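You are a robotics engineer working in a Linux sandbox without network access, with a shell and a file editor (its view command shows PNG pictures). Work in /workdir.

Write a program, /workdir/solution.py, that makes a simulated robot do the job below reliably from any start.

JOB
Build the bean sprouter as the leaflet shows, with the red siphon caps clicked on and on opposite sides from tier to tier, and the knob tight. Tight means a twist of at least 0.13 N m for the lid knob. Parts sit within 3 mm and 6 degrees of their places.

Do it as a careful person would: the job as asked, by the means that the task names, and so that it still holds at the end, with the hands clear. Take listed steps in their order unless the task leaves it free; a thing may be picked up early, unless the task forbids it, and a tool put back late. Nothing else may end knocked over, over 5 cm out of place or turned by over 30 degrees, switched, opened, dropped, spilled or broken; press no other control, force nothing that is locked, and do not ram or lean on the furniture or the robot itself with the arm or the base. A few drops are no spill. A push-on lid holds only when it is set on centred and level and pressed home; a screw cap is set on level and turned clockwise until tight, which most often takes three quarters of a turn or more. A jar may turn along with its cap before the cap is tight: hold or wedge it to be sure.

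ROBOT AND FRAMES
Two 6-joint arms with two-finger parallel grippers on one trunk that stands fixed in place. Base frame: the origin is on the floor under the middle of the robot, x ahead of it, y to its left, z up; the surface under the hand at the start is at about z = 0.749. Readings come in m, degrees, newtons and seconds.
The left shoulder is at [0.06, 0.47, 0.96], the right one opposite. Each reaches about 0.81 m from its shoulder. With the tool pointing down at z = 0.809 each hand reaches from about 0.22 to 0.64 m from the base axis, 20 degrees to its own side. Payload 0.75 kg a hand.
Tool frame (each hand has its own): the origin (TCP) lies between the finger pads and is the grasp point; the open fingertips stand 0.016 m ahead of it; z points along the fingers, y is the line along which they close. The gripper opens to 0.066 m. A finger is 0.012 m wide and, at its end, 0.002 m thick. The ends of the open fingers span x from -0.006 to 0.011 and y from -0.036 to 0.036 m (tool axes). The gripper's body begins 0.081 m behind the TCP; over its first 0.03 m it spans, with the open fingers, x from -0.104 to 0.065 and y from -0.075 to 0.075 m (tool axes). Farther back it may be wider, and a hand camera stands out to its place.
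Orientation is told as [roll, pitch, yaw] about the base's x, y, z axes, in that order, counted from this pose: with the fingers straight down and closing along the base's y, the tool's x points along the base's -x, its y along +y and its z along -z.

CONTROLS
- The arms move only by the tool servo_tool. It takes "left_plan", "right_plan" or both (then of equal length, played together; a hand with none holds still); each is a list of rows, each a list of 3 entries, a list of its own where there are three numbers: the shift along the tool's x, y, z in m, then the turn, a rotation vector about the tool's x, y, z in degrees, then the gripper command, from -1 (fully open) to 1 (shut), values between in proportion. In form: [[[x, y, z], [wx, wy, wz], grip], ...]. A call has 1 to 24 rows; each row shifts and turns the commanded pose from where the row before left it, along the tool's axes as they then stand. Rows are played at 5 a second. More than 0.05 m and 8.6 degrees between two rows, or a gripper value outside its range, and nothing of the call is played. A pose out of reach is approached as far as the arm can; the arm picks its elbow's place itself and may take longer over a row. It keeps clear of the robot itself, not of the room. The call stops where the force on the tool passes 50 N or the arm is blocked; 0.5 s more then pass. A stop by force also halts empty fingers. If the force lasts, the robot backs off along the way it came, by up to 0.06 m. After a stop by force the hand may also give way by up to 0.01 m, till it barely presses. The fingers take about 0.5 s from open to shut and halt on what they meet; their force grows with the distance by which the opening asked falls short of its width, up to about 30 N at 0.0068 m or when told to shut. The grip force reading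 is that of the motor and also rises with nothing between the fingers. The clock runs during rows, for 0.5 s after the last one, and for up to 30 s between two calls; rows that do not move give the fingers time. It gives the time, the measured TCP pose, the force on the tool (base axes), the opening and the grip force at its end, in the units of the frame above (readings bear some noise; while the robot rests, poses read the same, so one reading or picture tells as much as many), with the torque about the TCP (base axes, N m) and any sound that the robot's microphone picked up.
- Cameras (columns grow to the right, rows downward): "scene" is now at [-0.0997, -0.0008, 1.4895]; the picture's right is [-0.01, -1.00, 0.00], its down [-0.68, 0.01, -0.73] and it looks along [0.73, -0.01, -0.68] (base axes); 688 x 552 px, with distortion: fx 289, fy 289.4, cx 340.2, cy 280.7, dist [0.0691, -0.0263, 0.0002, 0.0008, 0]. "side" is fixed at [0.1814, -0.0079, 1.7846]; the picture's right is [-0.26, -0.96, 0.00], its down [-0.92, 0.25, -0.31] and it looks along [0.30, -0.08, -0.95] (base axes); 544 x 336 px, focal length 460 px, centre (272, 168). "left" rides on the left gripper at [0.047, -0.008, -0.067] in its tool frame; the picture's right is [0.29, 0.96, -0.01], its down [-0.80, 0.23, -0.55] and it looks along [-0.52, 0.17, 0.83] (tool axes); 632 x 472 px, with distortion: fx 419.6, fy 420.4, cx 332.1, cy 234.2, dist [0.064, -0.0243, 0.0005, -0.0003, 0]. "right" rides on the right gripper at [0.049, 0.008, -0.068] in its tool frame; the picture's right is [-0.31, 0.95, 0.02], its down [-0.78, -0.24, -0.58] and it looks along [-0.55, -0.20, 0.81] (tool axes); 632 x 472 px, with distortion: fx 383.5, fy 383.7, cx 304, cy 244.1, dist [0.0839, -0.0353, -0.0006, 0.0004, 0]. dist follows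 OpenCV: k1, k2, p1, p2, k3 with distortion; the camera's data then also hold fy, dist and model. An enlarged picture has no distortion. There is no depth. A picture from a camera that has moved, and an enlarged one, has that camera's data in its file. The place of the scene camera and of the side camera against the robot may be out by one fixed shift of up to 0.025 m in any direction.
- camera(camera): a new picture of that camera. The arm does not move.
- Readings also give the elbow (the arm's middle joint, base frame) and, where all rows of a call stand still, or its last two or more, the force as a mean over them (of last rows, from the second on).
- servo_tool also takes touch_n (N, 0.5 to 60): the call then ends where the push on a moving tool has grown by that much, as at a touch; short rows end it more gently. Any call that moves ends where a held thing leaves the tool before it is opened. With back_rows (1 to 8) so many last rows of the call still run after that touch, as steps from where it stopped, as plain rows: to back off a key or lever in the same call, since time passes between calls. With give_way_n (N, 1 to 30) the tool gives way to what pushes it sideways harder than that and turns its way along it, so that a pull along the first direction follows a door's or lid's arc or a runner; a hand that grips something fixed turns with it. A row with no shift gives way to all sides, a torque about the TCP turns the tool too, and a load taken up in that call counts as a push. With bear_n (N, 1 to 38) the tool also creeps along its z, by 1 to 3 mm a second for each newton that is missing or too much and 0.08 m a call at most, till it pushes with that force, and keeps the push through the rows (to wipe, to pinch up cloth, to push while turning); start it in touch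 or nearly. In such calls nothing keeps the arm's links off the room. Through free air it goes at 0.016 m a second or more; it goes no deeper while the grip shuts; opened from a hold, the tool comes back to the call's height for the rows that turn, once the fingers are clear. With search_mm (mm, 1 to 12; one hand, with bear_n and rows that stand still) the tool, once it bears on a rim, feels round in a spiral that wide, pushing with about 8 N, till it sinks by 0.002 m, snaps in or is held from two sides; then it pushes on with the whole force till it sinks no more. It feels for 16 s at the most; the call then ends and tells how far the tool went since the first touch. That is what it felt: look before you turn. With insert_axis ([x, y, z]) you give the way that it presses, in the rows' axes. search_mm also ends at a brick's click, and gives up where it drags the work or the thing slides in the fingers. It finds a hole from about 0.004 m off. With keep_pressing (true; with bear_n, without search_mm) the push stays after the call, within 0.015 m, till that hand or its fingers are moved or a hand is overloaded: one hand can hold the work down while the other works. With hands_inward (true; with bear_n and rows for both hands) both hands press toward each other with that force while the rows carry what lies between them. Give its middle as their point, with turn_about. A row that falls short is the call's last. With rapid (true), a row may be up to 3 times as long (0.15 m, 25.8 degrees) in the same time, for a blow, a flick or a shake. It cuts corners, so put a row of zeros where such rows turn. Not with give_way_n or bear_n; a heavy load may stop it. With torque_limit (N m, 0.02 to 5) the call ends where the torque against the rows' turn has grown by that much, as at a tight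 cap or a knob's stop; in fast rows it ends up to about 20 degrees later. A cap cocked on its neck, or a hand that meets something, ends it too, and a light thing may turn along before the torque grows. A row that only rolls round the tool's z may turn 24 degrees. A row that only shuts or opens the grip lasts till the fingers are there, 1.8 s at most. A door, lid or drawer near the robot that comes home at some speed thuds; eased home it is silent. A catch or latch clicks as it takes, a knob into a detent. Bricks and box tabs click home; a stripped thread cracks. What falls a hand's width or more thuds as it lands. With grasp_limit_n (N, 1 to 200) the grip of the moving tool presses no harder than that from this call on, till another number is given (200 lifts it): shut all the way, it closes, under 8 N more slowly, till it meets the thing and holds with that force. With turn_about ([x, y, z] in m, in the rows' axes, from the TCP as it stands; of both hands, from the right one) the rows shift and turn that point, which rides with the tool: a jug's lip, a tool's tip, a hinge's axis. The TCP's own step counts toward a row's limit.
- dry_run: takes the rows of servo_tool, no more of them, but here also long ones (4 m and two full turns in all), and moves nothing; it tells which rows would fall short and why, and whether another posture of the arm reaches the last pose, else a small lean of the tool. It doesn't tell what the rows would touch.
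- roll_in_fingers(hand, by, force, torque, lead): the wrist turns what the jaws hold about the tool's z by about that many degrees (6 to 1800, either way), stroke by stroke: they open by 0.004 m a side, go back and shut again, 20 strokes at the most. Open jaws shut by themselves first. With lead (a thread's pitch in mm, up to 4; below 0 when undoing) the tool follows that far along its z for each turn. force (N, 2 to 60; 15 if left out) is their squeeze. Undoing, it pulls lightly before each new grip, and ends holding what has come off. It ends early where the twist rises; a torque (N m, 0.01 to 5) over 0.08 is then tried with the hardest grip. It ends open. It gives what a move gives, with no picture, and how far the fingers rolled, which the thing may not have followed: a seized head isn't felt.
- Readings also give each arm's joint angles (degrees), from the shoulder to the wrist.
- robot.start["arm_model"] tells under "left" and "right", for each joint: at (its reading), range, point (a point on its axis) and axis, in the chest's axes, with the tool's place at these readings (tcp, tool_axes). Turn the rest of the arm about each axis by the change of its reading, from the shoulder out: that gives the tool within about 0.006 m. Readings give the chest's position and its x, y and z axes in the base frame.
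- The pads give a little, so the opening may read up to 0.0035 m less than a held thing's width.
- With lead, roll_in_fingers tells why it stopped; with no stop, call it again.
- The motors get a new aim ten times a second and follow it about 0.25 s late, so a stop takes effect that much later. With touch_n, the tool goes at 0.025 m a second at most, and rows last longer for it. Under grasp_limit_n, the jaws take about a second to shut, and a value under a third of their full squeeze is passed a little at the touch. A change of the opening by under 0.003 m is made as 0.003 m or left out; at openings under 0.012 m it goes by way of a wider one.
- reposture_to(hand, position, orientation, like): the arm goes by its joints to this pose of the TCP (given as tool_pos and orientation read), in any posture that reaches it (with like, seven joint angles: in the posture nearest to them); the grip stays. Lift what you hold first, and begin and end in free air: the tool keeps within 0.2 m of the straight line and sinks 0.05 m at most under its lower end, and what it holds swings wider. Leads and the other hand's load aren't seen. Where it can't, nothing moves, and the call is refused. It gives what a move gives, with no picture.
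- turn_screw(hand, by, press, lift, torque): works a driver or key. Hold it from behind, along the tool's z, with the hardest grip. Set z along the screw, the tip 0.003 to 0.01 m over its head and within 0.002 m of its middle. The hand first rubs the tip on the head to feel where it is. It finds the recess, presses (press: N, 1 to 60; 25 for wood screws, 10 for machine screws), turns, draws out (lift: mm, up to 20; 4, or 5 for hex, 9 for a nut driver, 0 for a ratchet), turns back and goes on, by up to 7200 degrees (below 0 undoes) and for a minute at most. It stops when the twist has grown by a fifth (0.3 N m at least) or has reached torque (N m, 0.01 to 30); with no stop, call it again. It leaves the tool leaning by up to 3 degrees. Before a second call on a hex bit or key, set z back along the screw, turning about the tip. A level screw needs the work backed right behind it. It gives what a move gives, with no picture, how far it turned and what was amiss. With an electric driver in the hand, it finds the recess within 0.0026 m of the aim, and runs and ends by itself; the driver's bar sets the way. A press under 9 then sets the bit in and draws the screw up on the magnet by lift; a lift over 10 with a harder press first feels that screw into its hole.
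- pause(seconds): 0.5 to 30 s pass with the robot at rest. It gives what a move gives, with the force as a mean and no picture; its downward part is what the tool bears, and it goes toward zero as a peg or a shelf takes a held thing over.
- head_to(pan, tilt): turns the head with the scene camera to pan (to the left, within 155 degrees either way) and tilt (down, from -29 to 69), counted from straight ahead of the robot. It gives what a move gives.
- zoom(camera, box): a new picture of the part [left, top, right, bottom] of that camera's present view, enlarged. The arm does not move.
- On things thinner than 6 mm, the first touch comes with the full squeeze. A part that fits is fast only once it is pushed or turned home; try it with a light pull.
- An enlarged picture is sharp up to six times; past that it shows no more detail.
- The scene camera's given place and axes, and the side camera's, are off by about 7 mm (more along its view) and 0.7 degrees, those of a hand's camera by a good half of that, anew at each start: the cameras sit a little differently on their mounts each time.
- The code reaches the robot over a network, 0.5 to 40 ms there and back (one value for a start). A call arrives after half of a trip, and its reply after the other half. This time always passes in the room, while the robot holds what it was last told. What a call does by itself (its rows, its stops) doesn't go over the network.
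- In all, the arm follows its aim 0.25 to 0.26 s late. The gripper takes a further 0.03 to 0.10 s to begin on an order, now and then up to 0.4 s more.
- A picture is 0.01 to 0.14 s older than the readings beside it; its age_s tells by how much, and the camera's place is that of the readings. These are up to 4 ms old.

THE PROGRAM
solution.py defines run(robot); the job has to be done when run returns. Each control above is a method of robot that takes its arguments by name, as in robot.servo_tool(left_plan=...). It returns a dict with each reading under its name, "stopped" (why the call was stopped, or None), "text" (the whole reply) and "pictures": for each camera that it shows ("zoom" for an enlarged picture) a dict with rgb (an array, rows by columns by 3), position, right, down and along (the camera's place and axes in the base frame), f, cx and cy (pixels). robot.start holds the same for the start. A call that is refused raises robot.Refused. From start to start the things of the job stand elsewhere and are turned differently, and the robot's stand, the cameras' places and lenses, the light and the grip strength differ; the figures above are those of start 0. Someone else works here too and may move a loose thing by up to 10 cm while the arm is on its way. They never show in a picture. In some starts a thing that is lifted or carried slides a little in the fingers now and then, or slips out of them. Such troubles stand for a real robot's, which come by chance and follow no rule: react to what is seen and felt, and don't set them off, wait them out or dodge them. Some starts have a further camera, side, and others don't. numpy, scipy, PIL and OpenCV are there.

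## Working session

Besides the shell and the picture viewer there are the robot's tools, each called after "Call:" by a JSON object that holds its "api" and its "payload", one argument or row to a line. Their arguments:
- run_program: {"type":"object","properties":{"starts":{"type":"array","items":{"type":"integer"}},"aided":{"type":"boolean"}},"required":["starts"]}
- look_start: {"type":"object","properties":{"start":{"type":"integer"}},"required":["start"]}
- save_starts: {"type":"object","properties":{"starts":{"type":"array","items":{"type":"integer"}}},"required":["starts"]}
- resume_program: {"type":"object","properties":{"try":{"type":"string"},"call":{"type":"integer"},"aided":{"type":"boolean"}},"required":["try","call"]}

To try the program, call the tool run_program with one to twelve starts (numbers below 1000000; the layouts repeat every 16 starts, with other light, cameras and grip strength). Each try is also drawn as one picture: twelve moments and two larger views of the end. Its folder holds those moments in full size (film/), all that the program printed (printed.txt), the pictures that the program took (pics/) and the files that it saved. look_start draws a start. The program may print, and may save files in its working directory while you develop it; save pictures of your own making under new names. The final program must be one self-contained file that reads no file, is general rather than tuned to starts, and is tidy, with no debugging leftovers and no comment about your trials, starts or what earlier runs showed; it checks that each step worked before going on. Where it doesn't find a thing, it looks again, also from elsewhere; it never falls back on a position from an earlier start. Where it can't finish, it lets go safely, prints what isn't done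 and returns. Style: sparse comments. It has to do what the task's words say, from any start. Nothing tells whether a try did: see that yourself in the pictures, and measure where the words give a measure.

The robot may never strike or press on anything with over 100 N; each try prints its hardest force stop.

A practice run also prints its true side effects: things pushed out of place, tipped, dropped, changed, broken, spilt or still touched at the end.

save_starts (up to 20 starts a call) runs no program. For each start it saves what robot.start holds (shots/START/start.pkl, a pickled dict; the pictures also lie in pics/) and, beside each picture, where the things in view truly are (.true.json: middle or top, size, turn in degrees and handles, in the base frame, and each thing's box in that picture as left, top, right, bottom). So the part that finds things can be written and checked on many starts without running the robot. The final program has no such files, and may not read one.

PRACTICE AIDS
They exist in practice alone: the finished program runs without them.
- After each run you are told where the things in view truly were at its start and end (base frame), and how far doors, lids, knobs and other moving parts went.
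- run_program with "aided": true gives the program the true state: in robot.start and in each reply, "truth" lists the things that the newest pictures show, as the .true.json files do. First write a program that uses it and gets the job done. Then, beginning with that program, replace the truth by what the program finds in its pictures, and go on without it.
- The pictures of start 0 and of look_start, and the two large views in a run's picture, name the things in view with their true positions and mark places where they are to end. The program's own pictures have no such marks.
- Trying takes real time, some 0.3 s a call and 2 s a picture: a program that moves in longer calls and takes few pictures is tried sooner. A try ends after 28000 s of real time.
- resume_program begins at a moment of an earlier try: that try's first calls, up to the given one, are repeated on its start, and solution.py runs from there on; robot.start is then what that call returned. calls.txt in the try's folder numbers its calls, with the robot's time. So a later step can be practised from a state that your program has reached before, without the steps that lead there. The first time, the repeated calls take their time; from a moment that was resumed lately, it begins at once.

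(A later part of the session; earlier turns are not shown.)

View /workdir/pics/m.png

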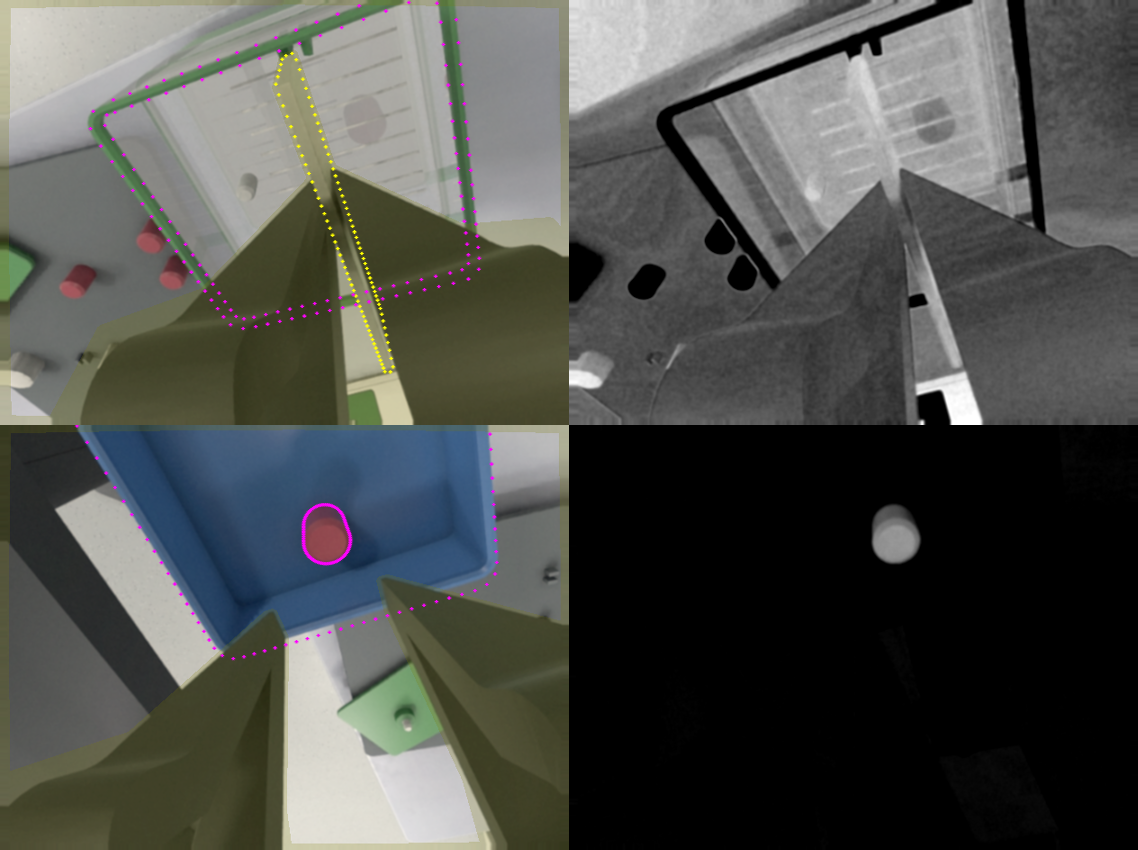

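```bash
cd /workdir && cat mk.sh && wc src/*.py && cat src/s5_*.py
```

```text
#!/bin/bash
cd /workdir; cat src/s[0-9]_*.py > solution.py; for f in "$@"; do cat src/d_$f.py >> solution.py; done; python3 -c "compile(open('solution.py').read(),'s','exec')"; wc -l solution.py
   30   199  1631 src/d_drop.py
  102   740  6024 src/d_log.py
   29    76  1938 src/e1.py
   25    72  1323 src/e2.py
   21    68  1194 src/e3.py
    9    15   392 src/e4.py
   14    45   870 src/e5.py
   18    51  1034 src/e6.py
   38   157  1649 src/e7.py
  116   478  3769 src/s1_maths.py
  232  1463 12045 src/s2_vision.py
   86   412  3195 src/s3_parts.py
  217  1330 10476 src/s4_arm.py
  222  1370 12026 src/s5_world.py
  123   876  6570 src/s6_plan.py
  369  1786 16595 src/s7_job.py
  130  1099  7313 src/v0.py
   81   431  3964 src/x0.py
 1862 10668 92008 total


# ---------------------------------------------------------------- finding and following the parts

SHOVES = np.outer([1, 4, 12], spread(2.5, 0.1, 0.02, 1.7))
TUMBLES = np.outer([1, 3], spread(2, 2.5, 2, 2.5))
SLIPS = np.outer([1, 1.8], [1.5, 0.2, 2.2, 0.6 * DEG, 3 * DEG, 0.6 * DEG])


class World:
    def __init__(self, robot):
        self.robot, self.belief = robot, Belief()
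        self.gains = {name: grey_gain(picture) for name, picture in robot.start['pictures'].items()}
        self.head = self.belief.add(spread(11, 11, 0.6, 0.6))
        self.arms = [Arm(robot, self.belief, name) for name in ('left', 'right')]
        self.things, self.ghosts, self.overview = [], [], None
        self.missing = [Thing(self.belief, kind) for kind in KINDS for _ in range(kind.count)]

    @property
    def size(self):
        return self.belief.x[SIZE]

    def all(self, kind):
        return [thing for thing in self.things if thing.kind is kind]

    def hand_view(self, arm):
        view = View(self.robot.camera(camera=arm.name)['pictures'][arm.name], self.gains[arm.name])
        view.arm, view.pose = arm, lambda x, q=arm.q: arm.pose(x, q) @ arm.lens(x)
        return view

    def scene_view(self, points, focal):
        """The head camera's view, enlarged to this focal length round each of the points."""
        if self.overview is None:
            self.robot.head_to(pan=0, tilt=52)
            self.overview = View(self.robot.camera(camera='scene')['pictures']['scene'], 1)
        whole, tiles = self.overview, []
        half = np.array(whole.size) * whole.f / focal / 2
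        for middle in whole.pixel(moved(inv(nudge(whole.stated, self.belief.x[self.head])), np.array(points, float))):
            middle = np.clip(middle, half, whole.size - half)
            box = np.r_[middle - half, middle + half].round().astype(int).tolist()
            tiles.append(self.robot.zoom(camera='scene', box=box)['pictures']['zoom'])
        view = View(mosaic(tiles) if len(tiles) > 1 else tiles[0], self.gains['scene'])
        view.arm, view.pose = None, lambda x: nudge(view.stated, x[..., self.head])
        return view

    def table_view(self):
        return self.scene_view([(450, y, 780) for y in (440, -20, -480)], 1000)

    def blank(self, view, thing=None):
        """Blanks out the hands, and what stands on or in front of the thing."""
        def away(part):
            return norm(part.hull().mean(0) - eye[:3, 3])
        eye = view.pose(self.belief.x)
        bodies = [moved(arm.pose(), body) for arm in self.arms for body in arm.bodies()[:4 if arm is view.arm else None]]
        if thing is not None:
            bodies += [other.hull() for other in self.things
                       if not thing.rests_on(other) and (other.rests_on(thing) or away(other) < away(thing))]
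        view.hide([moved(inv(eye), body) for body in bodies])

    def in_view(self, view, thing):
        return lambda x: scaled(inv(view.pose(x)) @ thing.pose(x), 1 / x[..., SIZE])

    def match(self, view, thing, *looser):
        self.blank(view, thing)
        expected, best = self.belief.predict(self.in_view(view, thing), *looser), None
        for seed in range(3):
            match = Match(view, thing.kind.shapes, *expected, seed)
            if best is None or match.quality > best.quality:
                best = match
            if best.quality > 0.85:
                break
        return best

    def accept(self, view, thing, match):
        through_arm = (view.arm is not None) != (thing.base in self.arms)
        pivot = shift(z=85) if view.arm else match.pose
        sigma = spread(0.35, 0.35, 0.15, 0.15) if through_arm else spread(0.12, 0.12, 0.08, 0.08)
        slack = gap(nudge(pivot, np.diag(sigma)) @ inv(pivot) @ match.pose, match.pose).T
        self.belief.update(match.residual(self.in_view(view, thing), slack))
        if thing.kind in (TRAY, TANK):
            thing.votes += self.spout_votes(view, thing.kind, match.pose)

    def see(self, view, thing, shown=0.25, quality=0.55, doubts=(), loose=None):
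        """Measures a thing and tells whether it is there (None if hidden). It, or `loose`, may have moved by `doubts`."""
        match, loose = self.match(view, thing), loose or thing
        if match.shown < shown:
            return None
        enough = shown if thing.base is view.arm else max(shown, 0.2)
        for sigma in doubts:
            if (match.quality < 0.7 or match.surprise > 4) and match.shown >= enough:
                wider = self.match(view, thing, loose.block, sigma)
                needed = max((0.95 if match.surprise > 4 else 1.25) * match.quality * match.shown, enough)
                if wider.quality > 0.82 and wider.surprise < 4 and wider.quality * wider.shown > needed:
                    loose.loosen(sigma)
                    match = wider
        found = match.quality >= quality and match.surprise < 8
        if found:
            self.accept(view, thing, match)
        return found

    def spout_votes(self, view, kind, M):
        """For each quarter turn, how much the picture shows a spout, and a tray's ribs, where they would be."""
        def level(tint, points):
            pixels = view.pixel(moved(M @ turn(z=QUARTER * np.arange(4)), points))
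            return view.sample(tint, pixels), view.clear[view.index(pixels)].all(1)
        circle = contour(1, 1, 0, 3)[0]
        (top, _), (around, clear) = [level('cream' if kind is TRAY else 'white', SPOUT + r * circle) for r in (2, 6.5)]
        votes = clear * np.clip(8 * (np.median(top, 1) / (np.median(around, 1) + 1) - 1), -0.3, 1)
        if kind is TRAY:
            for side in (1, -1):
                ribs, clear = level('green', cuboid((SLOT - 3.4, SLOT + 3.4), (47.5 * side, 50 * side), (-15, -21, -27)))
                votes += clear * np.clip(np.median(ribs, 1) / 12, 0, 1)
        return votes

    def see_fingers(self, views):
        """The fingers are what stays dark in all views. Their outline tells how the camera sits on its bracket."""
        def pose_of(x):
            return inv(view.arm.lens(x))
        view, brightest = views[0], np.max([view.rgb.max(2) for view in views], 0)
        view.tints['black'] = np.clip(150 * (0.7 - brightest / np.median(brightest)), 0, 45)
        view.hide([])
        shapes = [Solid('black', finger) for finger in both_fingers(FINGER, view.arm.width)]
        match = max((Match(view, shapes, *self.belief.predict(pose_of), seed) for seed in range(5)),
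                    key=lambda match: match.quality)
        if match.quality > 0.5:
            self.belief.update(match.residual(pose_of, np.diag(spread(0.12, 0.25, 0.1, 0.1))))

    def stand(self, thing, x, y, yaw, sigma):
        thing.put(Spot(thing.kind.level, x, y), shift(z=thing.kind.height) @ turn(z=yaw), sigma)

    def haunt(self, thing):
        """The middle and the radius of the area where a missing thing may be."""
        caps = [cap.pose()[:2, 3] for cap in self.all(CAP)]
        if thing.lost_at is not None:
            return thing.lost_at, 140 + 70 * thing.misses
        return (np.mean(caps, 0), 300) if caps and not thing.kind.big else (np.array([460, -60]), 620)

    def candidates(self, view, kind, level, haunts):
        """Places on a level, as (x, y, yaw), where the outline of a kind meets edges; the best first."""
        eye = inv(view.pose(self.belief.x))
        tolerance = 6 if kind is TRAY else 5 if kind.big else 3.5
        step = tolerance * (1 if kind.big else 0.8)
        offsets = cuboid(np.arange(-40, 40, step), np.arange(-40, 40, step), [0])
        shifts = frame(offsets @ eye[:3, :3].T / self.size, np.eye(3))
        found = []
        for cell in cuboid(range(220, 720, 80), range(-640, 641, 80), [level + kind.height * self.size]):
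            at = view.index(view.pixel(moved(eye, cell + offsets)))
            if (all(norm(cell[:2] - middle) > radius + 50 for middle, radius in haunts)
                    or not (view.clear[at] & ((view.tints[kind.shapes[0].tint][at] > 12) | (kind is TRAY))).any()):
                continue
            for yaw in np.arange(0, kind.period, tolerance / 45):
                M = scaled(eye @ shift(*cell) @ turn(z=yaw), 1 / self.size)
                score = view.likeness(kind.shapes, M, shifts @ M, 0.7 * tolerance * view.f[0] / max(M[2, 3], 50))
                found += [(score[i], *(cell + offsets[i])[:2], yaw) for i in np.argsort(-score)[:3 if kind.big else 30]]
        chosen = []
        for score, *place in sorted(found, reverse=True):
            if score < 0.4 or len(chosen) > 3 * kind.count + 4:
                break
            if all(norm(np.subtract(place, other)[:2]) > (20 if kind.half.max() > 50 else 10) for other in chosen):
                chosen.append(place)
        return chosen

    def looks_right(self, view, kind, M):
        """Whether the inside of a fitted outline has the colour of the kind, and a divider has two ends."""
        shape, mask = kind.shapes[0], np.zeros_like(view.clear)
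        for value, margin in ((1, 7), (0, 2), (2, 0)):
            view.paint(mask, moved(M, shape.points.reshape(-1, 3)), value, margin)
        around, inside = [(mask == value) & (view.clear > 0) for value in (1, 2)]
        if not (inside.any() and around.any()):
            return False
        if kind is DIVIDER:
            here, *along = view.likeness(kind.shapes, M, M @ shift(y=[0, -50, 50]), 1.5)
            if max(along) > 0.85 * here:
                return False
        tint = view.tints[shape.tint][inside]
        if shape.tint == 'cream':
            pale = view.tints['white'] > 0.7 * view.rgb.max(2)
            return (pale[inside].mean() > 0.85 and (kind is KNOB or pale[around].mean() > 0.7)
                    and np.median(tint) > np.median(view.tints['cream'][around]) + 12)
        return (np.mean(tint > 0.15 * view.rgb[inside].max(1)) > 0.6) != (kind is TRAY)

    def crowded(self, thing):
        middle = thing.pose()[None, :3, 3]
        return any((np.abs(moved(inv(other.pose()), middle)[0, :2]) < other.kind.half + 0.5 * thing.kind.half.min()).all()
                   for other in self.things if other is not thing and other.base not in self.arms)

    def spot(self, view, thing, places, doubt):
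        """Stands the thing at the first of the places where it shows and no other part is."""
        middle, radius = self.haunt(thing)
        for place in places:
            self.stand(thing, *place, doubt)
            if (norm(place[:2] - middle) > radius or self.crowded(thing)
                    or any(kind is thing.kind and norm(at - place[:2]) < 20 for kind, at in self.ghosts)):
                continue
            match = self.match(view, thing)
            if (match.shown > 0.5 and match.quality > (0.62 if thing.kind is DIVIDER else 0.78)
                    and self.looks_right(view, thing.kind, match.pose)):
                thing.votes = np.zeros(4)
                thing.loosen(spread(200, 0, 0, 30))
                self.accept(view, thing, match)
                if not self.crowded(thing):
                    return True
        return False

    def lose(self, thing):
        thing.lost_at, thing.misses = thing.pose()[:2, 3], 0
        self.things.remove(thing)
        self.missing.append(thing)

    def survey(self, view):
        """Looks for the missing parts. One that was never moved stands on its own board."""
        for kind in KINDS:
            wanted = [thing for thing in self.missing if thing.kind is kind]
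            self.blank(view)
            places = self.candidates(view, kind, self.belief.x[kind.level], [self.haunt(thing) for thing in wanted])
            for thing in wanted:
                tidy = thing.lost_at is None
                doubt = spread(4, 1 if kind.big else 0.3, 0.15, 3) if tidy else spread(9, 12, 3 if kind.big else 0.5, 3)
                if self.spot(view, thing, places, doubt):
                    thing.misses = 0
                    self.missing.remove(thing)
                    self.things.append(thing)
```

```bash
cd /workdir && cat src/s7_*.py
```

```text
# ---------------------------------------------------------------- the job

ORDER = (BASIN, *3 * (TRAY, DIVIDER, CAP), TANK, CAP, LID, KNOB)
RESTS = {TRAY: shift(z=TIER), TANK: shift(z=TIER), LID: shift(z=3), KNOB: shift(z=31),
         DIVIDER: shift(SLOT, 0, -8), CAP: shift(SPOUT[0], 0, -14)}
ENTRY = {TRAY: 6, TANK: 6, LID: 7, KNOB: 10, DIVIDER: 34, CAP: 11}
PECKS = ((0, 0), (0, 0), (1.3, 1.3), (-1.3, -1.3), (1.3, -1.3), (-1.3, 1.3))
TIGHT = 0.26


class Job:
    def __init__(self, robot):
        self.world = World(robot)
        self.belief = self.world.belief
        self.fitted, self.fast = [], []
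        self.site = self.origin = None

    @property
    def top(self):
        return [thing for thing in self.fitted if thing.kind.big][-1]

    def loose(self, kind):
        return [thing for thing in self.world.all(kind) if thing not in self.fitted]

    def travel(self, arm, T):
        top = max([830] + [thing.hull()[:, 2].max() for thing in self.world.things if thing.base not in self.world.arms])
        arm.travel(T, top + 90)

    def park(self, arm):
        home = shift(270, 520 * arm.side, 1050) @ DOWN
        if norm(gap(arm.pose(), home)[:3]) > 80:
            self.travel(arm, home)

    def engage(self, arm, T):
        for other in self.world.arms:
            if other is not arm:
                self.park(other)
        self.travel(arm, T)

    def views(self, arm, top):
        """Two views of the stack. The basin tells where it stands, for the rims of the trays are too much alike."""
        world, basin = self.world, top.root()
        view = world.scene_view([(basin.pose()[:3, 3] + top.pose()[:3, 3]) / 2], 1450)
        world.see(view, basin, 0.2, 0.6, SHOVES)
        yield view
        yield world.hand_view(arm)

    def calibrate(self, arm):
        world = self.world
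        own = [thing for thing in world.things if arm.side * (thing.pose()[1, 3] + 80) > 0 and thing.kind is not BASIN]
        groups = [[thing] for thing in own if thing.kind.big] + [[t for t in own if t.kind is k] for k in (CAP, DIVIDER)]
        targets = [np.mean([thing.pose()[:3, 3] for thing in group], 0) for group in groups + [world.all(BASIN)] if group]
        views = []
        for k, target in enumerate(targets):
            self.engage(arm, vantage(arm, target, (150, 100, 120)[k % 3], (0, 70, -70, 20, -50)[k % 5]))
            views.append(world.hand_view(arm))
            for thing in sorted(world.things, key=lambda thing: norm(thing.pose()[:3, 3] - target))[:7]:
                world.see(views[-1], thing, 0.4 if thing.kind.big else 0.8, 0.8)
        world.see_fingers(views)

    def search(self):
        """Looks for the missing parts with the hands' cameras, from several places."""
        world = self.world
        for thing in world.missing.copy():
            middle, radius = world.haunt(thing)
            for way in np.array([(0, 0), (0, 0.5), (0, -0.5), (-0.5, 0), (0.5, 0)]):
                if thing in world.missing:
                    point = vector(*np.clip(middle + radius * way, (300, -400), (540, 400)), 780)
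                    arm = min((arm for arm in world.arms if not arm.held), key=lambda arm: norm(arm.shoulder[:3, 3] - point))
                    arm.opening = 66
                    self.engage(arm, vantage(arm, point, 230, 0))
                    world.survey(world.hand_view(arm))
        for thing in world.missing:
            thing.misses += 1

    def take_stock(self):
        """After a mishap: clears the view and checks where everything is."""
        world = self.world
        for arm in world.arms:
            arm.grip(0 if arm.held else arm.width + 10)
            if arm.held and arm.width < 0.5:
                world.lose(arm.held)
                arm.held = None
            self.park(arm)
            if arm.held:
                self.belief.reset(arm.held.block, SLIPS[0])
                world.see(world.hand_view(arm), arm.held, 0.05, 0.5, SLIPS)
        view = world.table_view()
        if self.fitted and not world.see(view, self.fitted[0], 0.2, 0.6, SHOVES) and len(self.fitted) == 1:
            self.fitted.clear()
        for thing in world.things.copy():
            if thing in self.fitted or thing.base in world.arms:
                continue
            if thing.misses > 1:
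                world.ghosts.append((thing.kind, thing.pose()[:2, 3]))
                world.lose(thing)
            elif thing.kind.big or thing.base not in self.fitted:
                seen = world.see(view, thing, 0.4, 0.65, TUMBLES)
                if not seen and (thing.misses or seen is not None):
                    world.lose(thing)
        world.survey(view)
        self.search()

    def confirm(self, arm, thing):
        thing.loosen(spread(0.7, 0.3, 0.15, 0.7))
        if not self.world.see(self.world.hand_view(arm), thing, 0.06, 0.55, SHOVES[:1]):
            thing.misses += 1
            raise Trouble(f'the {thing.kind.name} is not where it was')

    def fetch(self, plan):
        world, arm, thing, kind = self.world, plan.arm, plan.thing, plan.thing.kind
        side, hold = thing.votes.argmax(), thing.key() @ plan.hold

        def target(height=0):
            return shift(z=height) @ thing.pose() @ hold
        arm.opening = 66
        self.engage(arm, target(HOVER + 10))
        self.confirm(arm, thing)
        arm.opening = opening_for(kind, world.size)
        arm.lower(target(24), 12, 9)
        self.confirm(arm, thing)
        thing.misses = 0
        arm.settle(target(), 1.2)
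        if arm.lower(target(), 7, 9) > 4:
            raise Trouble(f'the fingers did not get round the {kind.name}')
        arm.grip(0)
        if not (0.6 < arm.width < 5 if kind in (BASIN, TRAY, TANK, DIVIDER) else 12 < arm.width):
            arm.grip(opening_for(kind, world.size))
            raise Trouble(f'the fingers missed the {kind.name}')
        self.origin = thing.base, thing.rest @ turn(z=QUARTER * side)
        off = gap(inv(arm.pose()) @ target() @ PINCH, PINCH) * [1, 0, 1, 0, 1, kind is LID]
        thing.put(arm, scaled(nudge(PINCH, off) @ inv(plan.hold @ PINCH), 1 / world.size), GRIP_DOUBT, PINCH)
        thing.votes, arm.held = np.roll(thing.votes, -side), thing
        arm.rise(50)
        world.see(world.hand_view(arm), thing, 0.05, 0.5, SLIPS)

    def sight(self, arm, base):
        """Measures the held part against what it goes on."""
        world, thing = self.world, arm.held
        base.root().loosen(spread(0.4, 0.01, 0.01, 0.3))
        thing.loosen(0.3 * SLIPS[0])
        seen = [(world.see(view, thing, 0.05, 0.45, SLIPS if view.arm or thing.kind.big else ()),
                 world.see(view, base, 0.08, 0.5, SHOVES[:1], base.root())) for view in self.views(arm, base)]
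        if arm.width < 0.5 or not thing.misses and any(False in part and not any(part) for part in zip(*seen)):
            thing.misses += 1
            raise Trouble(f'the {thing.kind.name} is not seen over the {base.kind.name}')

    def release(self, arm, base, rest, sigma):
        arm.ease()
        thing, arm.held = arm.held, None
        thing.put(base, rest, sigma)
        thing.misses = 0
        arm.grip(opening_for(thing.kind, self.world.size) + 3)
        arm.rise(70)

    def set_down(self, arm, base, rest):
        T = base.pose(self.belief.x) @ scaled(rest, self.world.size) @ inv(arm.held.local())
        self.engage(arm, shift(z=HOVER) @ T)
        arm.lower(shift(z=9) @ T, 12, 8)
        arm.lower(shift(z=-25) @ T, 3, 6, 28)
        self.release(arm, base, rest, spread(4, 0.1, 0.05, 3))

    def insert(self, arm, base, rest):
        """Lowers the held part into its seat; where it catches, lifts it and tries a little aside."""
        thing, kind = arm.held, arm.held.kind
        entry = ENTRY[kind] * self.world.size

        def target(height=0, aside=(0, 0)):
            return base.pose() @ shift(*aside, height) @ scaled(rest, self.world.size) @ inv(thing.local())
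        self.engage(arm, target(entry + 35))
        self.sight(arm, base)
        for attempt, aside in enumerate(PECKS[:3 if kind.big else None]):
            if attempt:
                arm.ease()
                arm.rise(entry + 20 - left)
            if arm.lower(target(entry + 8), 10, 8) > 3:
                raise Trouble(f'something is in the way of the {kind.name}')
            arm.settle(target(), 1.2)
            self.sight(arm, base)
            arm.lower(target(entry + 2.5, aside), 2.5, 8)
            arm.settle(target(0, aside), 0.7)
            left = arm.lower(target(-6, aside), 2.5, 7, 6 + min(entry - 3, 20)) - 6
            if left < (3.5 if kind.big else 6):
                return
        if not kind.big or left > 9:
            arm.ease()
            raise Trouble(f'the {kind.name} does not go in')

    def inspect(self, arm, thing):
        """Checks that a part which was let go sits in its place."""
        world, kind, seen = self.world, thing.kind, False
        thing.root().loosen(SHOVES[0] * (1 if kind in (CAP, KNOB) else 0.4))
        for view in self.views(arm, thing):
            if not kind.big:
                world.see(view, thing.base, 0.15)
            if kind.big or view.arm:
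                seen = world.see(view, thing, 0.15, 0.55, TUMBLES) or seen
        corners = moved(thing.local(), kind.body) - moved(scaled(thing.rest, world.size), kind.body)
        high, aside = corners[:, 2].max(), norm(corners.mean(0)[:2])
        if not seen or high > (4 if kind.big else 7) or aside > (15 if kind is BASIN else 3.5):
            raise Trouble(f'the {kind.name} does not sit in its place')

    def tamp(self, arm, cap):
        """Until the cap has clicked, presses on it with the tips of the shut fingers."""
        above = arm.pose()
        tip = shift(3.8 - 4.9 * np.clip(above[2, 0] / 0.07, -1, 1), 0, 15)
        for _ in range(4):
            if arm.clicked:
                break
            self.inspect(arm, cap)
            T = frame(cap.pose()[:3, 3], above[:3, :3]) @ inv(tip)
            arm.grip(0)
            with contextlib.suppress(Trouble):
                arm.lower(shift(z=7) @ T, 10, 8)
                arm.settle(T, 1)
                arm.lower(shift(z=-6) @ T, 2.5, 7, 9)
                arm.press(45, 6)
                arm.ease()
            self.travel(arm, above)
            arm.grip(40)
        if arm.clicked:
            self.fast.append(cap)

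    def choose_tier(self):
        """The next tray or the tank, and its rest: the choice that leaves the easiest carries."""
        world, kind = self.world, ORDER[len(self.fitted)]
        tiers = self.loose(TRAY) + self.loose(TANK)
        rests = RESTS[kind] @ turn(z=QUARTER * np.arange(4))
        firsts = range(4) if self.top.kind is BASIN else [2]
        cost = {(thing, k): Plan(world, thing, shift(z=TIER) @ self.top.pose() @ rests[k]).cost
                for thing in tiers for k in {*firsts, 0}}
        orders = [(*trays, *self.loose(TANK)) for trays in itertools.permutations(self.loose(TRAY))]
        orders = [order for order in orders if order[0] in self.due(kind)]
        order, first = min(itertools.product(orders, firsts),
                           key=lambda c: sum(cost[thing, (c[1] + 2 * k) % 4] for k, thing in enumerate(c[0])))
        return [order[0]], rests[first]

    def due(self, kind):
        """The parts that may come next; one that is in hand or on the stack goes first."""
        things = self.loose(kind)
        if not things:
            raise Trouble(f'no {kind.name} was found')
        return [thing for thing in things if not isinstance(thing.base, Spot)] or things

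    def fit_next(self):
        world, kind = self.world, ORDER[len(self.fitted)]
        for arm in world.arms:
            if arm.held and arm.held.kind is not kind:
                self.set_down(arm, *self.origin)
        things = self.due(kind)
        if kind is BASIN:
            base, rest = self.site, shift(z=BASIN.height)
        else:
            base, rest = self.top, RESTS[kind]
        if kind in (TRAY, TANK):
            things, rest = self.choose_tier()
        place = base.pose(self.belief.x) @ scaled(rest, world.size)
        plan = min((Plan(world, thing, place) for thing in things), key=lambda plan: plan.cost)
        arm, thing = plan.arm, plan.thing
        if plan.cost > 1000:
            if arm.held:
                self.set_down(arm, *self.origin)
            raise Trouble(f'the {kind.name} cannot be brought to its place')
        if not arm.held:
            self.fetch(plan)
        if kind is BASIN:
            self.set_down(arm, base, rest @ plan.spin)
        else:
            arm.clicked = False
            self.insert(arm, base, rest @ plan.spin)
            if kind is CAP:
                arm.press(34, 3)
            self.release(arm, base, rest @ plan.spin, spread(0.6, 1 if kind.big else 3, 0.7, 0.7))
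        (self.tamp if kind is CAP else self.inspect)(arm, thing)
        if kind in (TRAY, TANK) and (plan.spin @ thing.key())[0, 0] < 0.5:
            raise Trouble(f'the {kind.name} still has to be turned')
        self.fitted.append(thing)

    def take_knob(self, arm):
        """Grips the knob with the wrist wound back."""
        world, lid, knob = self.world, self.top, self.fitted[-1]

        def target(height=0):
            T = shift(*knob.pose()[:3, 3] + height * UP) @ DOWN
            return T @ turn(z=-150 * DEG - arm.solve(T)[0][5])
        self.engage(arm, target(50))
        lid.root().loosen(SHOVES[0])
        lid.loosen(spread(0.7, 0.1, 0.05, 3))
        knob.loosen(spread(0.2, 1, 0.2, 0.2))
        view = world.hand_view(arm)
        world.see(view, lid, 0.15, 0.55, SHOVES, lid.root())
        if not world.see(view, knob):
            raise Trouble('the lid knob is not on its stud')
        arm.opening = opening_for(KNOB, world.size) + 4
        arm.lower(target(24), 12, 9)
        arm.settle(target(), 1)
        if arm.lower(target(1), 7, 9) > 4:
            raise Trouble('the fingers did not get round the lid knob')
        arm.settle(target(), 0.8)
        arm.grip(0)
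        arm.relaxed = arm.aim - arm.q

    def tighten(self):
        """Runs the knob down, then twists it while pressing the stack on the table so that it cannot turn along."""
        knob, free = self.fitted[-1], [0.04] * 3
        arm = max(self.world.arms, key=lambda arm: arm.solve(shift(*knob.pose()[:3, 3]) @ DOWN)[1])
        for _ in range(7):
            self.take_knob(arm)
            twists = [0]
            while arm.q[5] < 145 * DEG and len(twists) < 100 and min(twists[-2:]) < TIGHT:
                if max(twists[-6:]) < 0.07:
                    arm.bear(6, 16 if len(twists) > 2 else 1.5)
                    free.append(arm.twist)
                else:
                    arm.bear(16, 0 if twists[-1] > TIGHT else 0.7 if twists[-1] > 0.07 else 2)
                twists.append(arm.twist - np.percentile(free, 40))
            arm.ease()
            arm.grip(60)
            if min(twists[-2:]) >= TIGHT:
                self.fast.append(knob)
                return

    def prepare(self):
        world = self.world
        for arm in world.arms:
            self.park(arm)
        view = world.table_view()
        world.survey(view)
        for arm in world.arms:
            self.calibrate(arm)
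        self.search()
        self.due(BASIN)
        self.site = Spot(TABLE, *building_site(world, view)[:2])

    def build(self):
        for _ in range(16):
            try:
                if self.site is None:
                    self.prepare()
                else:
                    self.take_stock()
                while len(self.fitted) < len(ORDER):
                    self.fit_next()
                if self.fitted[-1] not in self.fast:
                    self.tighten()
                return
            except (Trouble, self.world.robot.Refused) as trouble:
                print(f'Setback: {trouble}')

    def withdraw(self):
        for arm in 2 * self.world.arms:
            with contextlib.suppress(Trouble, self.world.robot.Refused):
                if arm.held:
                    self.set_down(arm, *self.origin)
                self.park(arm)

    def undone(self):
        return ([f'fasten the {thing.kind.name} (part {k})' for k, thing in enumerate(self.fitted, 1)
                 if thing.kind in (CAP, KNOB) and thing not in self.fast]
                + [f'fit the {kind.name}' for kind in ORDER[len(self.fitted):]])


def run(robot):
    job = Job(robot)
    job.build()
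    job.withdraw()
    print('Not done: ' + ', '.join(job.undone()) if job.undone() else 'The sprouter is built.')
```

```bash
cd /workdir && cat src/s3_*.py src/s4_*.py; cat src/d_drop.py
```

```text
# ---------------------------------------------------------------- the parts, at nominal size

class Kind:
    """A sort of part. Its origin is the middle of its top (of the plate, for the lid)."""

    def __init__(self, name, count, period, body, *shapes):
        self.name, self.count, self.period, self.body, self.shapes = name, count, period * DEG, body, shapes
        self.half, self.height = body.max(0)[:2], -body[:, 2].min()
        self.big = self.half.min() > 50
        self.level = TABLE if name == 'basin' else TRAY_BOARD if self.big else FITTINGS_BOARD


def plain(name, count, period, tint, body):
    return Kind(name, count, period, body, Solid(tint, body))


def vessel(depth):
    return prism(55, 8, (0, 0), (0, -depth), (3.8, -depth - 6))


TIER = 36
SLOT = -11
SPOUT = np.array([28.0, 0.0, -23.0])
STUD = prism(4, 4, (0, 11), (0, 20), (1, 21))
BASIN = plain('basin', 1, 90, 'green', vessel(42))
TANK = Kind('water tank', 1, 90, vessel(TIER), Solid('blue', prism(55, 8, (0, 0), (0, -35.6))))
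TRAY = Kind('seed tray', 3, 90, vessel(TIER), Ring('green', 55, 8, (0, 0), (3, 0), (0, -3), (3, -3)))
LID = Kind('lid', 1, 90, vessel(4), Solid('green', prism(54.8, 7.6, (0, 0), (0, -2.8))), Solid('cream', STUD, 30))
CAP = plain('siphon cap', 4, 1, 'red', prism(9, 9, (1.6, 0), (0, -1.6), (0.2, -20)))
KNOB = plain('lid knob', 1, 1, 'cream', prism(14.8, 14.8, (0.8, 0), (0, -0.8), (0, -20)))
DIVIDER = plain('divider', 3, 180, 'cream', cuboid((-1.5, 1.5), (-51.2, 51.2), (-26, 0)))
KINDS = (TRAY, TANK, BASIN, LID, CAP, KNOB, DIVIDER)


class Trouble(Exception):
    pass


class Spot:
    """A place on a level surface, whose height is entry `level` of the filter."""

    def __init__(self, level, x, y):
        self.level, self.x, self.y = level, x, y

    def pose(self, x):
        return shift(self.x, self.y, x[..., self.level])


class Thing:
    """A part, at `rest` on its `base`: a spot, another part or a hand."""

    def __init__(self, belief, kind):
        self.belief, self.kind = belief, kind
        self.block = belief.add(np.ones(6))
        self.base = self.rest = self.pivot = self.lost_at = None
        self.votes, self.misses = np.zeros(4), 0

    def put(self, base, rest, sigma, pivot=None):
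        self.base, self.rest, self.pivot = base, rest, rest if pivot is None else pivot
        self.belief.reset(self.block, sigma)

    def loosen(self, sigma):
        self.belief.loosen(self.block, sigma)

    def local(self, x=None):
        x = self.belief.x if x is None else x
        return scaled(nudge(self.pivot, x[..., self.block]) @ inv(self.pivot) @ self.rest, x[..., SIZE])

    def pose(self, x=None):
        x = self.belief.x if x is None else x
        return self.base.pose(x) @ self.local(x)

    def root(self):
        return self.base.root() if isinstance(self.base, Thing) else self

    def rests_on(self, other):
        return self is other or isinstance(self.base, Thing) and self.base.rests_on(other)

    def key(self):
        """The turn that brings x to the spout's side."""
        return turn(z=QUARTER * self.votes.argmax())

    def hull(self):
        return moved(self.pose(), self.kind.body * self.belief.x[SIZE])


# ---------------------------------------------------------------- the arms

UPPER_ARM, FOREARM, HAND = (59.6, 0, 300), 300, 199.7
JOINT_RANGE = DEG * np.array([[-175, -104, 2, -175, -105, -175], [175, 70, 178, 175, 126, 175]])
FINGER = np.r_[cuboid((-1.1, 8.75), (-0.1, 1.85), [15]), cuboid((-17, 17.7), (4.3, 21.8), [-30])]
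FINGER_ROOT = np.r_[FINGER[4:], cuboid((-22, 30), (3, 26), (-45, -81))]
PALM = [cuboid((-35, 35), (-75, 75), (-81, -115)), cuboid((-104, 65), (-25, 25), (-81, -140)),
        cuboid((38, 66), (-28, 28), (-62, -85)), cuboid((-32, 32), (-32, 32), (-115, -230))]


def both_fingers(points, width):
    return [(points + [0, width / 2, 0]) * [1, side, 1] for side in (1, -1)]


def links(q):
    """Elbow, wrist and tool poses from the shoulder."""
    q = np.moveaxis(q, -1, 0)
    elbow = turn(z=q[0]) @ turn(y=q[1]) @ shift(*UPPER_ARM)
    wrist = elbow @ turn(y=q[2]) @ shift(z=FOREARM) @ turn(z=q[3])
    return elbow, wrist, wrist @ turn(y=q[4]) @ turn(z=q[5]) @ shift(z=HAND)


def angles(T):
    """Joint angles for a tool pose from the shoulder, and how far the wrist has to reach."""
    x, y, z = np.moveaxis(T[..., :3, 3] - HAND * T[..., :3, 2], -1, 0)
    reach, upper = np.sqrt(x * x + y * y + z * z), norm(UPPER_ARM)
    d, pan, lean = np.clip(reach, 100, 600), np.arctan2(y, x), np.arctan2(np.hypot(x, y), z)
    lift = lean - np.arccos((upper ** 2 + d * d - FOREARM ** 2) / (2 * upper * d)) - np.arcsin(UPPER_ARM[0] / upper)
    slope = lean + np.arccos((FOREARM ** 2 + d * d - upper ** 2) / (2 * FOREARM * d))
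    W = np.moveaxis(turn(y=-slope) @ turn(z=-pan) @ T, (-2, -1), (0, 1))
    return vector(pan, lift, slope - lift, np.arctan2(W[1, 2], W[0, 2]), np.arccos(np.clip(W[2, 2], -1, 1)),
                  np.arctan2(W[2, 1], -W[2, 0])), reach


def loads(q):
    """Gravity's lever at each joint, in m."""
    elbow, wrist, tool = links(q)
    outward = vector(np.cos(q[..., 0]), np.sin(q[..., 0]), 0)
    hand = 90 * tool[..., :3, 2]
    e, w, h = [np.sum(p * outward, -1) for p in (elbow[..., :3, 3], wrist[..., :3, 3], hand)]
    roll, pitch = [np.sum(np.cross(UP, hand) * wrist[..., :3, axis], -1) for axis in (2, 1)]
    return vector(0, 0.42 * e + 0.58 * w + 0.3 * h, w - e + 0.5 * h, roll, pitch, 0) / 1000


def pace(cost):
    """Fractional path indices of rows that speed up and slow down gently."""
    run = np.r_[0, np.cumsum(cost + 1e-9)]
    for n in itertools.count(1):
        speed = np.minimum(np.minimum(np.arange(1, n + 1) / 3, np.arange(n, 0, -1) / 4), 1)
        if speed.sum() >= run[-1]:
            return np.interp(np.cumsum(speed) / speed.sum() * run[-1], run, np.arange(len(run)))


class Arm:
    """One arm. `q` is what the motors read, `aim` what they are told, `pose` where the tool truly is."""

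    FRICTION = DEG * np.array([0.1, 1.0, 0.28, 0.08, 0.05, 0.15])
    TAKE_UP = np.array([0.7, 5, 1.5, 0.5, 0.5, 0.7])
    DROOP = DEG * np.array([0, 0.6, 0, 0, 0, 0])
    ROLL = DEG * np.eye(6)[5]
    STIFFNESS = 1000 * np.array([43, 265, 227, 78, 37, 10.4])

    def __init__(self, robot, belief, name):
        self.robot, self.belief, self.name = robot, belief, name
        self.side = 1 if name == 'left' else -1
        self.shoulder = shift(60, 470 * self.side, 960)
        self.offset = belief.add(DEG * np.array([1.5, 1.5, 1.5, 2.5, 2.5, 2.5]))
        self.sag = belief.add(DEG * np.array([0.01, 3, 2, 6, 5, 0.01]))
        self.tip = belief.add(spread(0.7, 0.7, 0.2, 0.2))
        self.mount = belief.add(spread(4, 4, 0.3, 0.3))
        self.drift = belief.add(spread(0.1, 0.1, 0.01, 0.01))
        self.read(robot.start)
        self.bracket = inv(self.stated) @ View(robot.start['pictures'][name], 1).stated
        self.aim, self.lead, self.relaxed = self.q.copy(), np.zeros(6), np.zeros(6)
        self.opening, self.held, self.clicked, self.adrift, self.idle = self.width, None, False, False, 2

    def read(self, reply):
        def reading(key):
            return np.array(reply[f'{self.name}_{key}'])
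        R = Rotation.from_euler('xyz', reading('orientation'), degrees=True).as_matrix()
        self.stated = frame(1000 * reading('tool_pos'), R) @ DOWN
        self.q = angles(inv(self.shoulder) @ self.stated)[0]
        self.force, self.twist, self.width = reading('force'), reading('torque')[2], 1000 * reading('gripper_width')

    def pose(self, x=None, q=None):
        x, q = self.belief.x if x is None else x, self.q if q is None else q
        tool = links(q + x[..., self.offset] + x[..., self.sag] * loads(q))[2]
        return self.shoulder @ tool @ self.flex(x)

    def flex(self, x):
        return nudge(shift(z=-HAND), x[..., self.drift]) @ nudge(shift(z=HAND), x[..., self.tip])

    def lens(self, x):
        return nudge(self.bracket, x[..., self.mount])

    def bodies(self):
        return both_fingers(FINGER, self.width) + both_fingers(FINGER_ROOT, self.width) + PALM

    def solve(self, T):
        """Motor angles for a true tool pose, and the room left to the nearest limit of the arm."""
        x = self.belief.x
        true, reach = angles(inv(self.shoulder) @ T @ inv(self.flex(x)))
        q = true
        for _ in range(3):
            q = true - x[self.offset] - x[self.sag] * loads(q)
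        room = np.minimum(q - JOINT_RANGE[0], JOINT_RANGE[1] - q).min(-1) / DEG
        return np.clip(q, *JOINT_RANGE), np.minimum(2 * room, np.minimum(597 - reach, reach - 150))

    def play(self, aims, speed=40):
        """Sends the motors' aim along a path of joint angles, at up to `speed` mm a row."""
        aims = np.vstack([self.aim, aims])
        poses = links(aims)[2]
        steps = gap(poses[1:], poses[:-1])
        at = pace(np.maximum(norm(steps[:, :3], axis=1) / speed, norm(steps[:, 3:], axis=1) / (8 * DEG)))
        aims = np.array([np.interp(at, np.arange(len(aims)), joint) for joint in aims.T]).T
        for part in np.array_split(aims, -(-len(aims) // 24)):
            poses = links(np.vstack([self.aim, part]))[2]
            grip = float(np.clip(1 - self.opening / 33, -1, 1))
            rows = [[(d[:3] / 1000).tolist(), (d[3:] / DEG).tolist(), grip]
                    for d in gap(inv(poses[:-1]) @ poses[1:], np.eye(4))]
            reply = self.robot.servo_tool(**{f'{self.name}_plan': rows})
            self.read(reply)
            self.aim = part[-1]
            for sound in re.findall('snap|click|pop', str(reply.get('heard'))):
                self.clicked = sound != 'pop'
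            if reply['stopped']:
                self.aim, self.lead, self.adrift = self.q.copy(), np.zeros(6), True
                raise Trouble(f"the {self.name} arm was stopped: {reply['stopped']}")

    def leads(self, steps):
        """How far the aim has to run ahead of each joint to overcome its friction."""
        leads = []
        for step in steps:
            self.lead = np.clip(self.lead + self.TAKE_UP * step, -self.FRICTION, self.FRICTION)
            leads.append(self.lead)
        return np.array(leads)

    def follow(self, path, speed, afresh=False):
        bias = self.aim - self.q - self.lead
        if afresh:
            bias = np.linspace(bias, -self.DROOP, len(path))
        self.play(path + bias + self.leads(np.diff(np.vstack([self.q, path]), axis=0)), speed)

    def line(self, A, B):
        return self.solve(nudge(A, np.linspace(0, 1, 41)[1:, None] * gap(B, A)))[0]

    def move(self, T, speed=15):
        self.follow(self.line(self.pose(), T), speed)

    def travel(self, T, height):
        """To T by way of the given height."""
        A = self.pose()
        up, down = [shift(z=max(height - end[2, 3], 0)) @ end for end in (A, T)]
        up, down = self.line(A, up), self.line(down, T)
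        self.follow(np.r_[up, np.linspace(up[-1], down[0], 40), down], 42, afresh=True)
        self.belief.reset(self.drift, spread(0.7, 0.7, 0.2, 0.2))
        self.idle = np.clip(self.force[2], 1, 10)
        if self.adrift:
            self.aim, self.adrift = self.q + self.lead - self.DROOP, False

    def rise(self, height):
        goal = shift(z=height) @ self.pose()
        for _ in range(3):
            if goal[2, 3] - self.pose()[2, 3] > 8:
                self.move(goal)

    def settle(self, T, tolerance):
        """Corrects all but the height, until the tool is in line with T."""
        for _ in range(4):
            error = gap(self.pose(), T)
            if max(norm(error[:2]), norm(error[3:] * [30, 30, 60])) < tolerance or self.force[2] - self.idle > 14:
                break
            self.follow([self.q + 0.8 * (self.solve(shift(z=error[2]) @ T)[0] - self.q)], 40)

    def give(self, force):
        """The change of aim that adds this force to what the tool exerts."""
        places = links(self.q + 1e-5 * np.eye(7, 6, -1))[2][:, :3, 3]
        return (places[1:] - places[0]) @ force * 1e5 / self.STIFFNESS

    def lower(self, T, step, force, steer_to=0.0):
        """Sinks to T, or until it pushes with that force. Returns the height that is left."""
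        stalls, before = 0, np.inf
        for _ in range(70):
            height = self.pose()[2, 3] - T[2, 3]
            stalls = stalls + 1 if before - height < 0.25 * min(step, height) else 0
            if stalls == 0:
                self.relaxed = self.aim - self.q
            if height < 0.5 or self.force[2] - self.idle > force or 3 * stalls > force + 12:
                break
            here, below = self.solve(shift(z=[height, height - np.clip(height, 1, step)]) @ T)[0]
            if stalls > 1:
                self.play([self.aim + self.give(-3 * UP)])
            else:
                self.follow([self.q + below - here + 0.7 * (here - self.q) * (height > steer_to)], 40)
            before = height
        return height

    def bear(self, force, roll=0.0):
        """One step toward pushing straight down with that force, while the tool rolls by so many degrees."""
        excess = self.force - np.clip(self.force, [-9, -9, force], [9, 9, force])
        self.play([self.aim + self.give(np.clip(0.6 * excess, -4, 4)) + roll * self.ROLL])

    def press(self, force, depth):
        """Pushes harder step by step, until something clicks."""
        floor = self.pose()[2, 3] - depth
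        for _ in range(force // 3):
            if not self.clicked and self.pose()[2, 3] > floor:
                self.bear(force)

    def ease(self):
        self.play([self.q + self.relaxed])

    def grip(self, opening):
        self.opening = opening
        self.play([self.aim])


_F = dict(rng=None, arm=None, cut=None, done=0, KINDS=(TRAY, TANK, LID, BASIN), P=0.45, MAX=3)
_getattr = _Robot.__getattr__
def _faulty(s, name):
    call = _getattr(s, name)
    def servo(**k):
        if _F['arm'] is None: return call(**k)
        (key, rows), = k.items(); arm, _F['arm'] = _F['arm'], None
        n = int(_F['rng'].integers(3, len(rows) + 1)); rows = [list(r) for r in rows[:n]]
        for r in rows[-3:]: r[2] = 1 - (arm.width + 14) / 33
        T = links(arm.aim)[2]
        for r in rows: T = T @ nudge(np.eye(4), np.r_[1000 * np.array(r[0]), DEG * np.array(r[1])])
        _F['cut'] = angles(T)[0]; r = call(**{key: rows}); note('PRINT INJECTED', arm.held.kind.name, 'row', n, 'of', len(k[key]))
        return dict(r, stopped='injected drop')
    return servo if name == 'servo_tool' else call
_Robot.__getattr__ = _faulty
@_wrap(Arm, 'travel')
def _(old, self, *a):
    if _F['rng'] is None: _F['rng'] = np.random.default_rng(int(self.robot.start['pictures']['scene']['rgb'].sum()))
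    if self.held and self.held.kind in _F['KINDS'] and _F['done'] < _F['MAX'] and not hasattr(self.held, 'dropped') and _F['rng'].random() < _F['P']:
        _F['arm'] = self; _F['done'] += 1; self.held.dropped = True
    try: return old(self, *a)
    finally:
        if _F['cut'] is not None: self.aim, self.adrift, _F['cut'] = _F['cut'], False, None
@_wrap(World, 'table_view')
def _(old, self):
    v = old(self); self.robot.camera(camera='scene')
    note('PRINT TILTED', [(t['name'], np.round(1000 * np.array(t['centre'])), t['tilt']) for t in _D['truth'] if t['name'] in _NAMES and t['tilt'] > 2])
    return v
```

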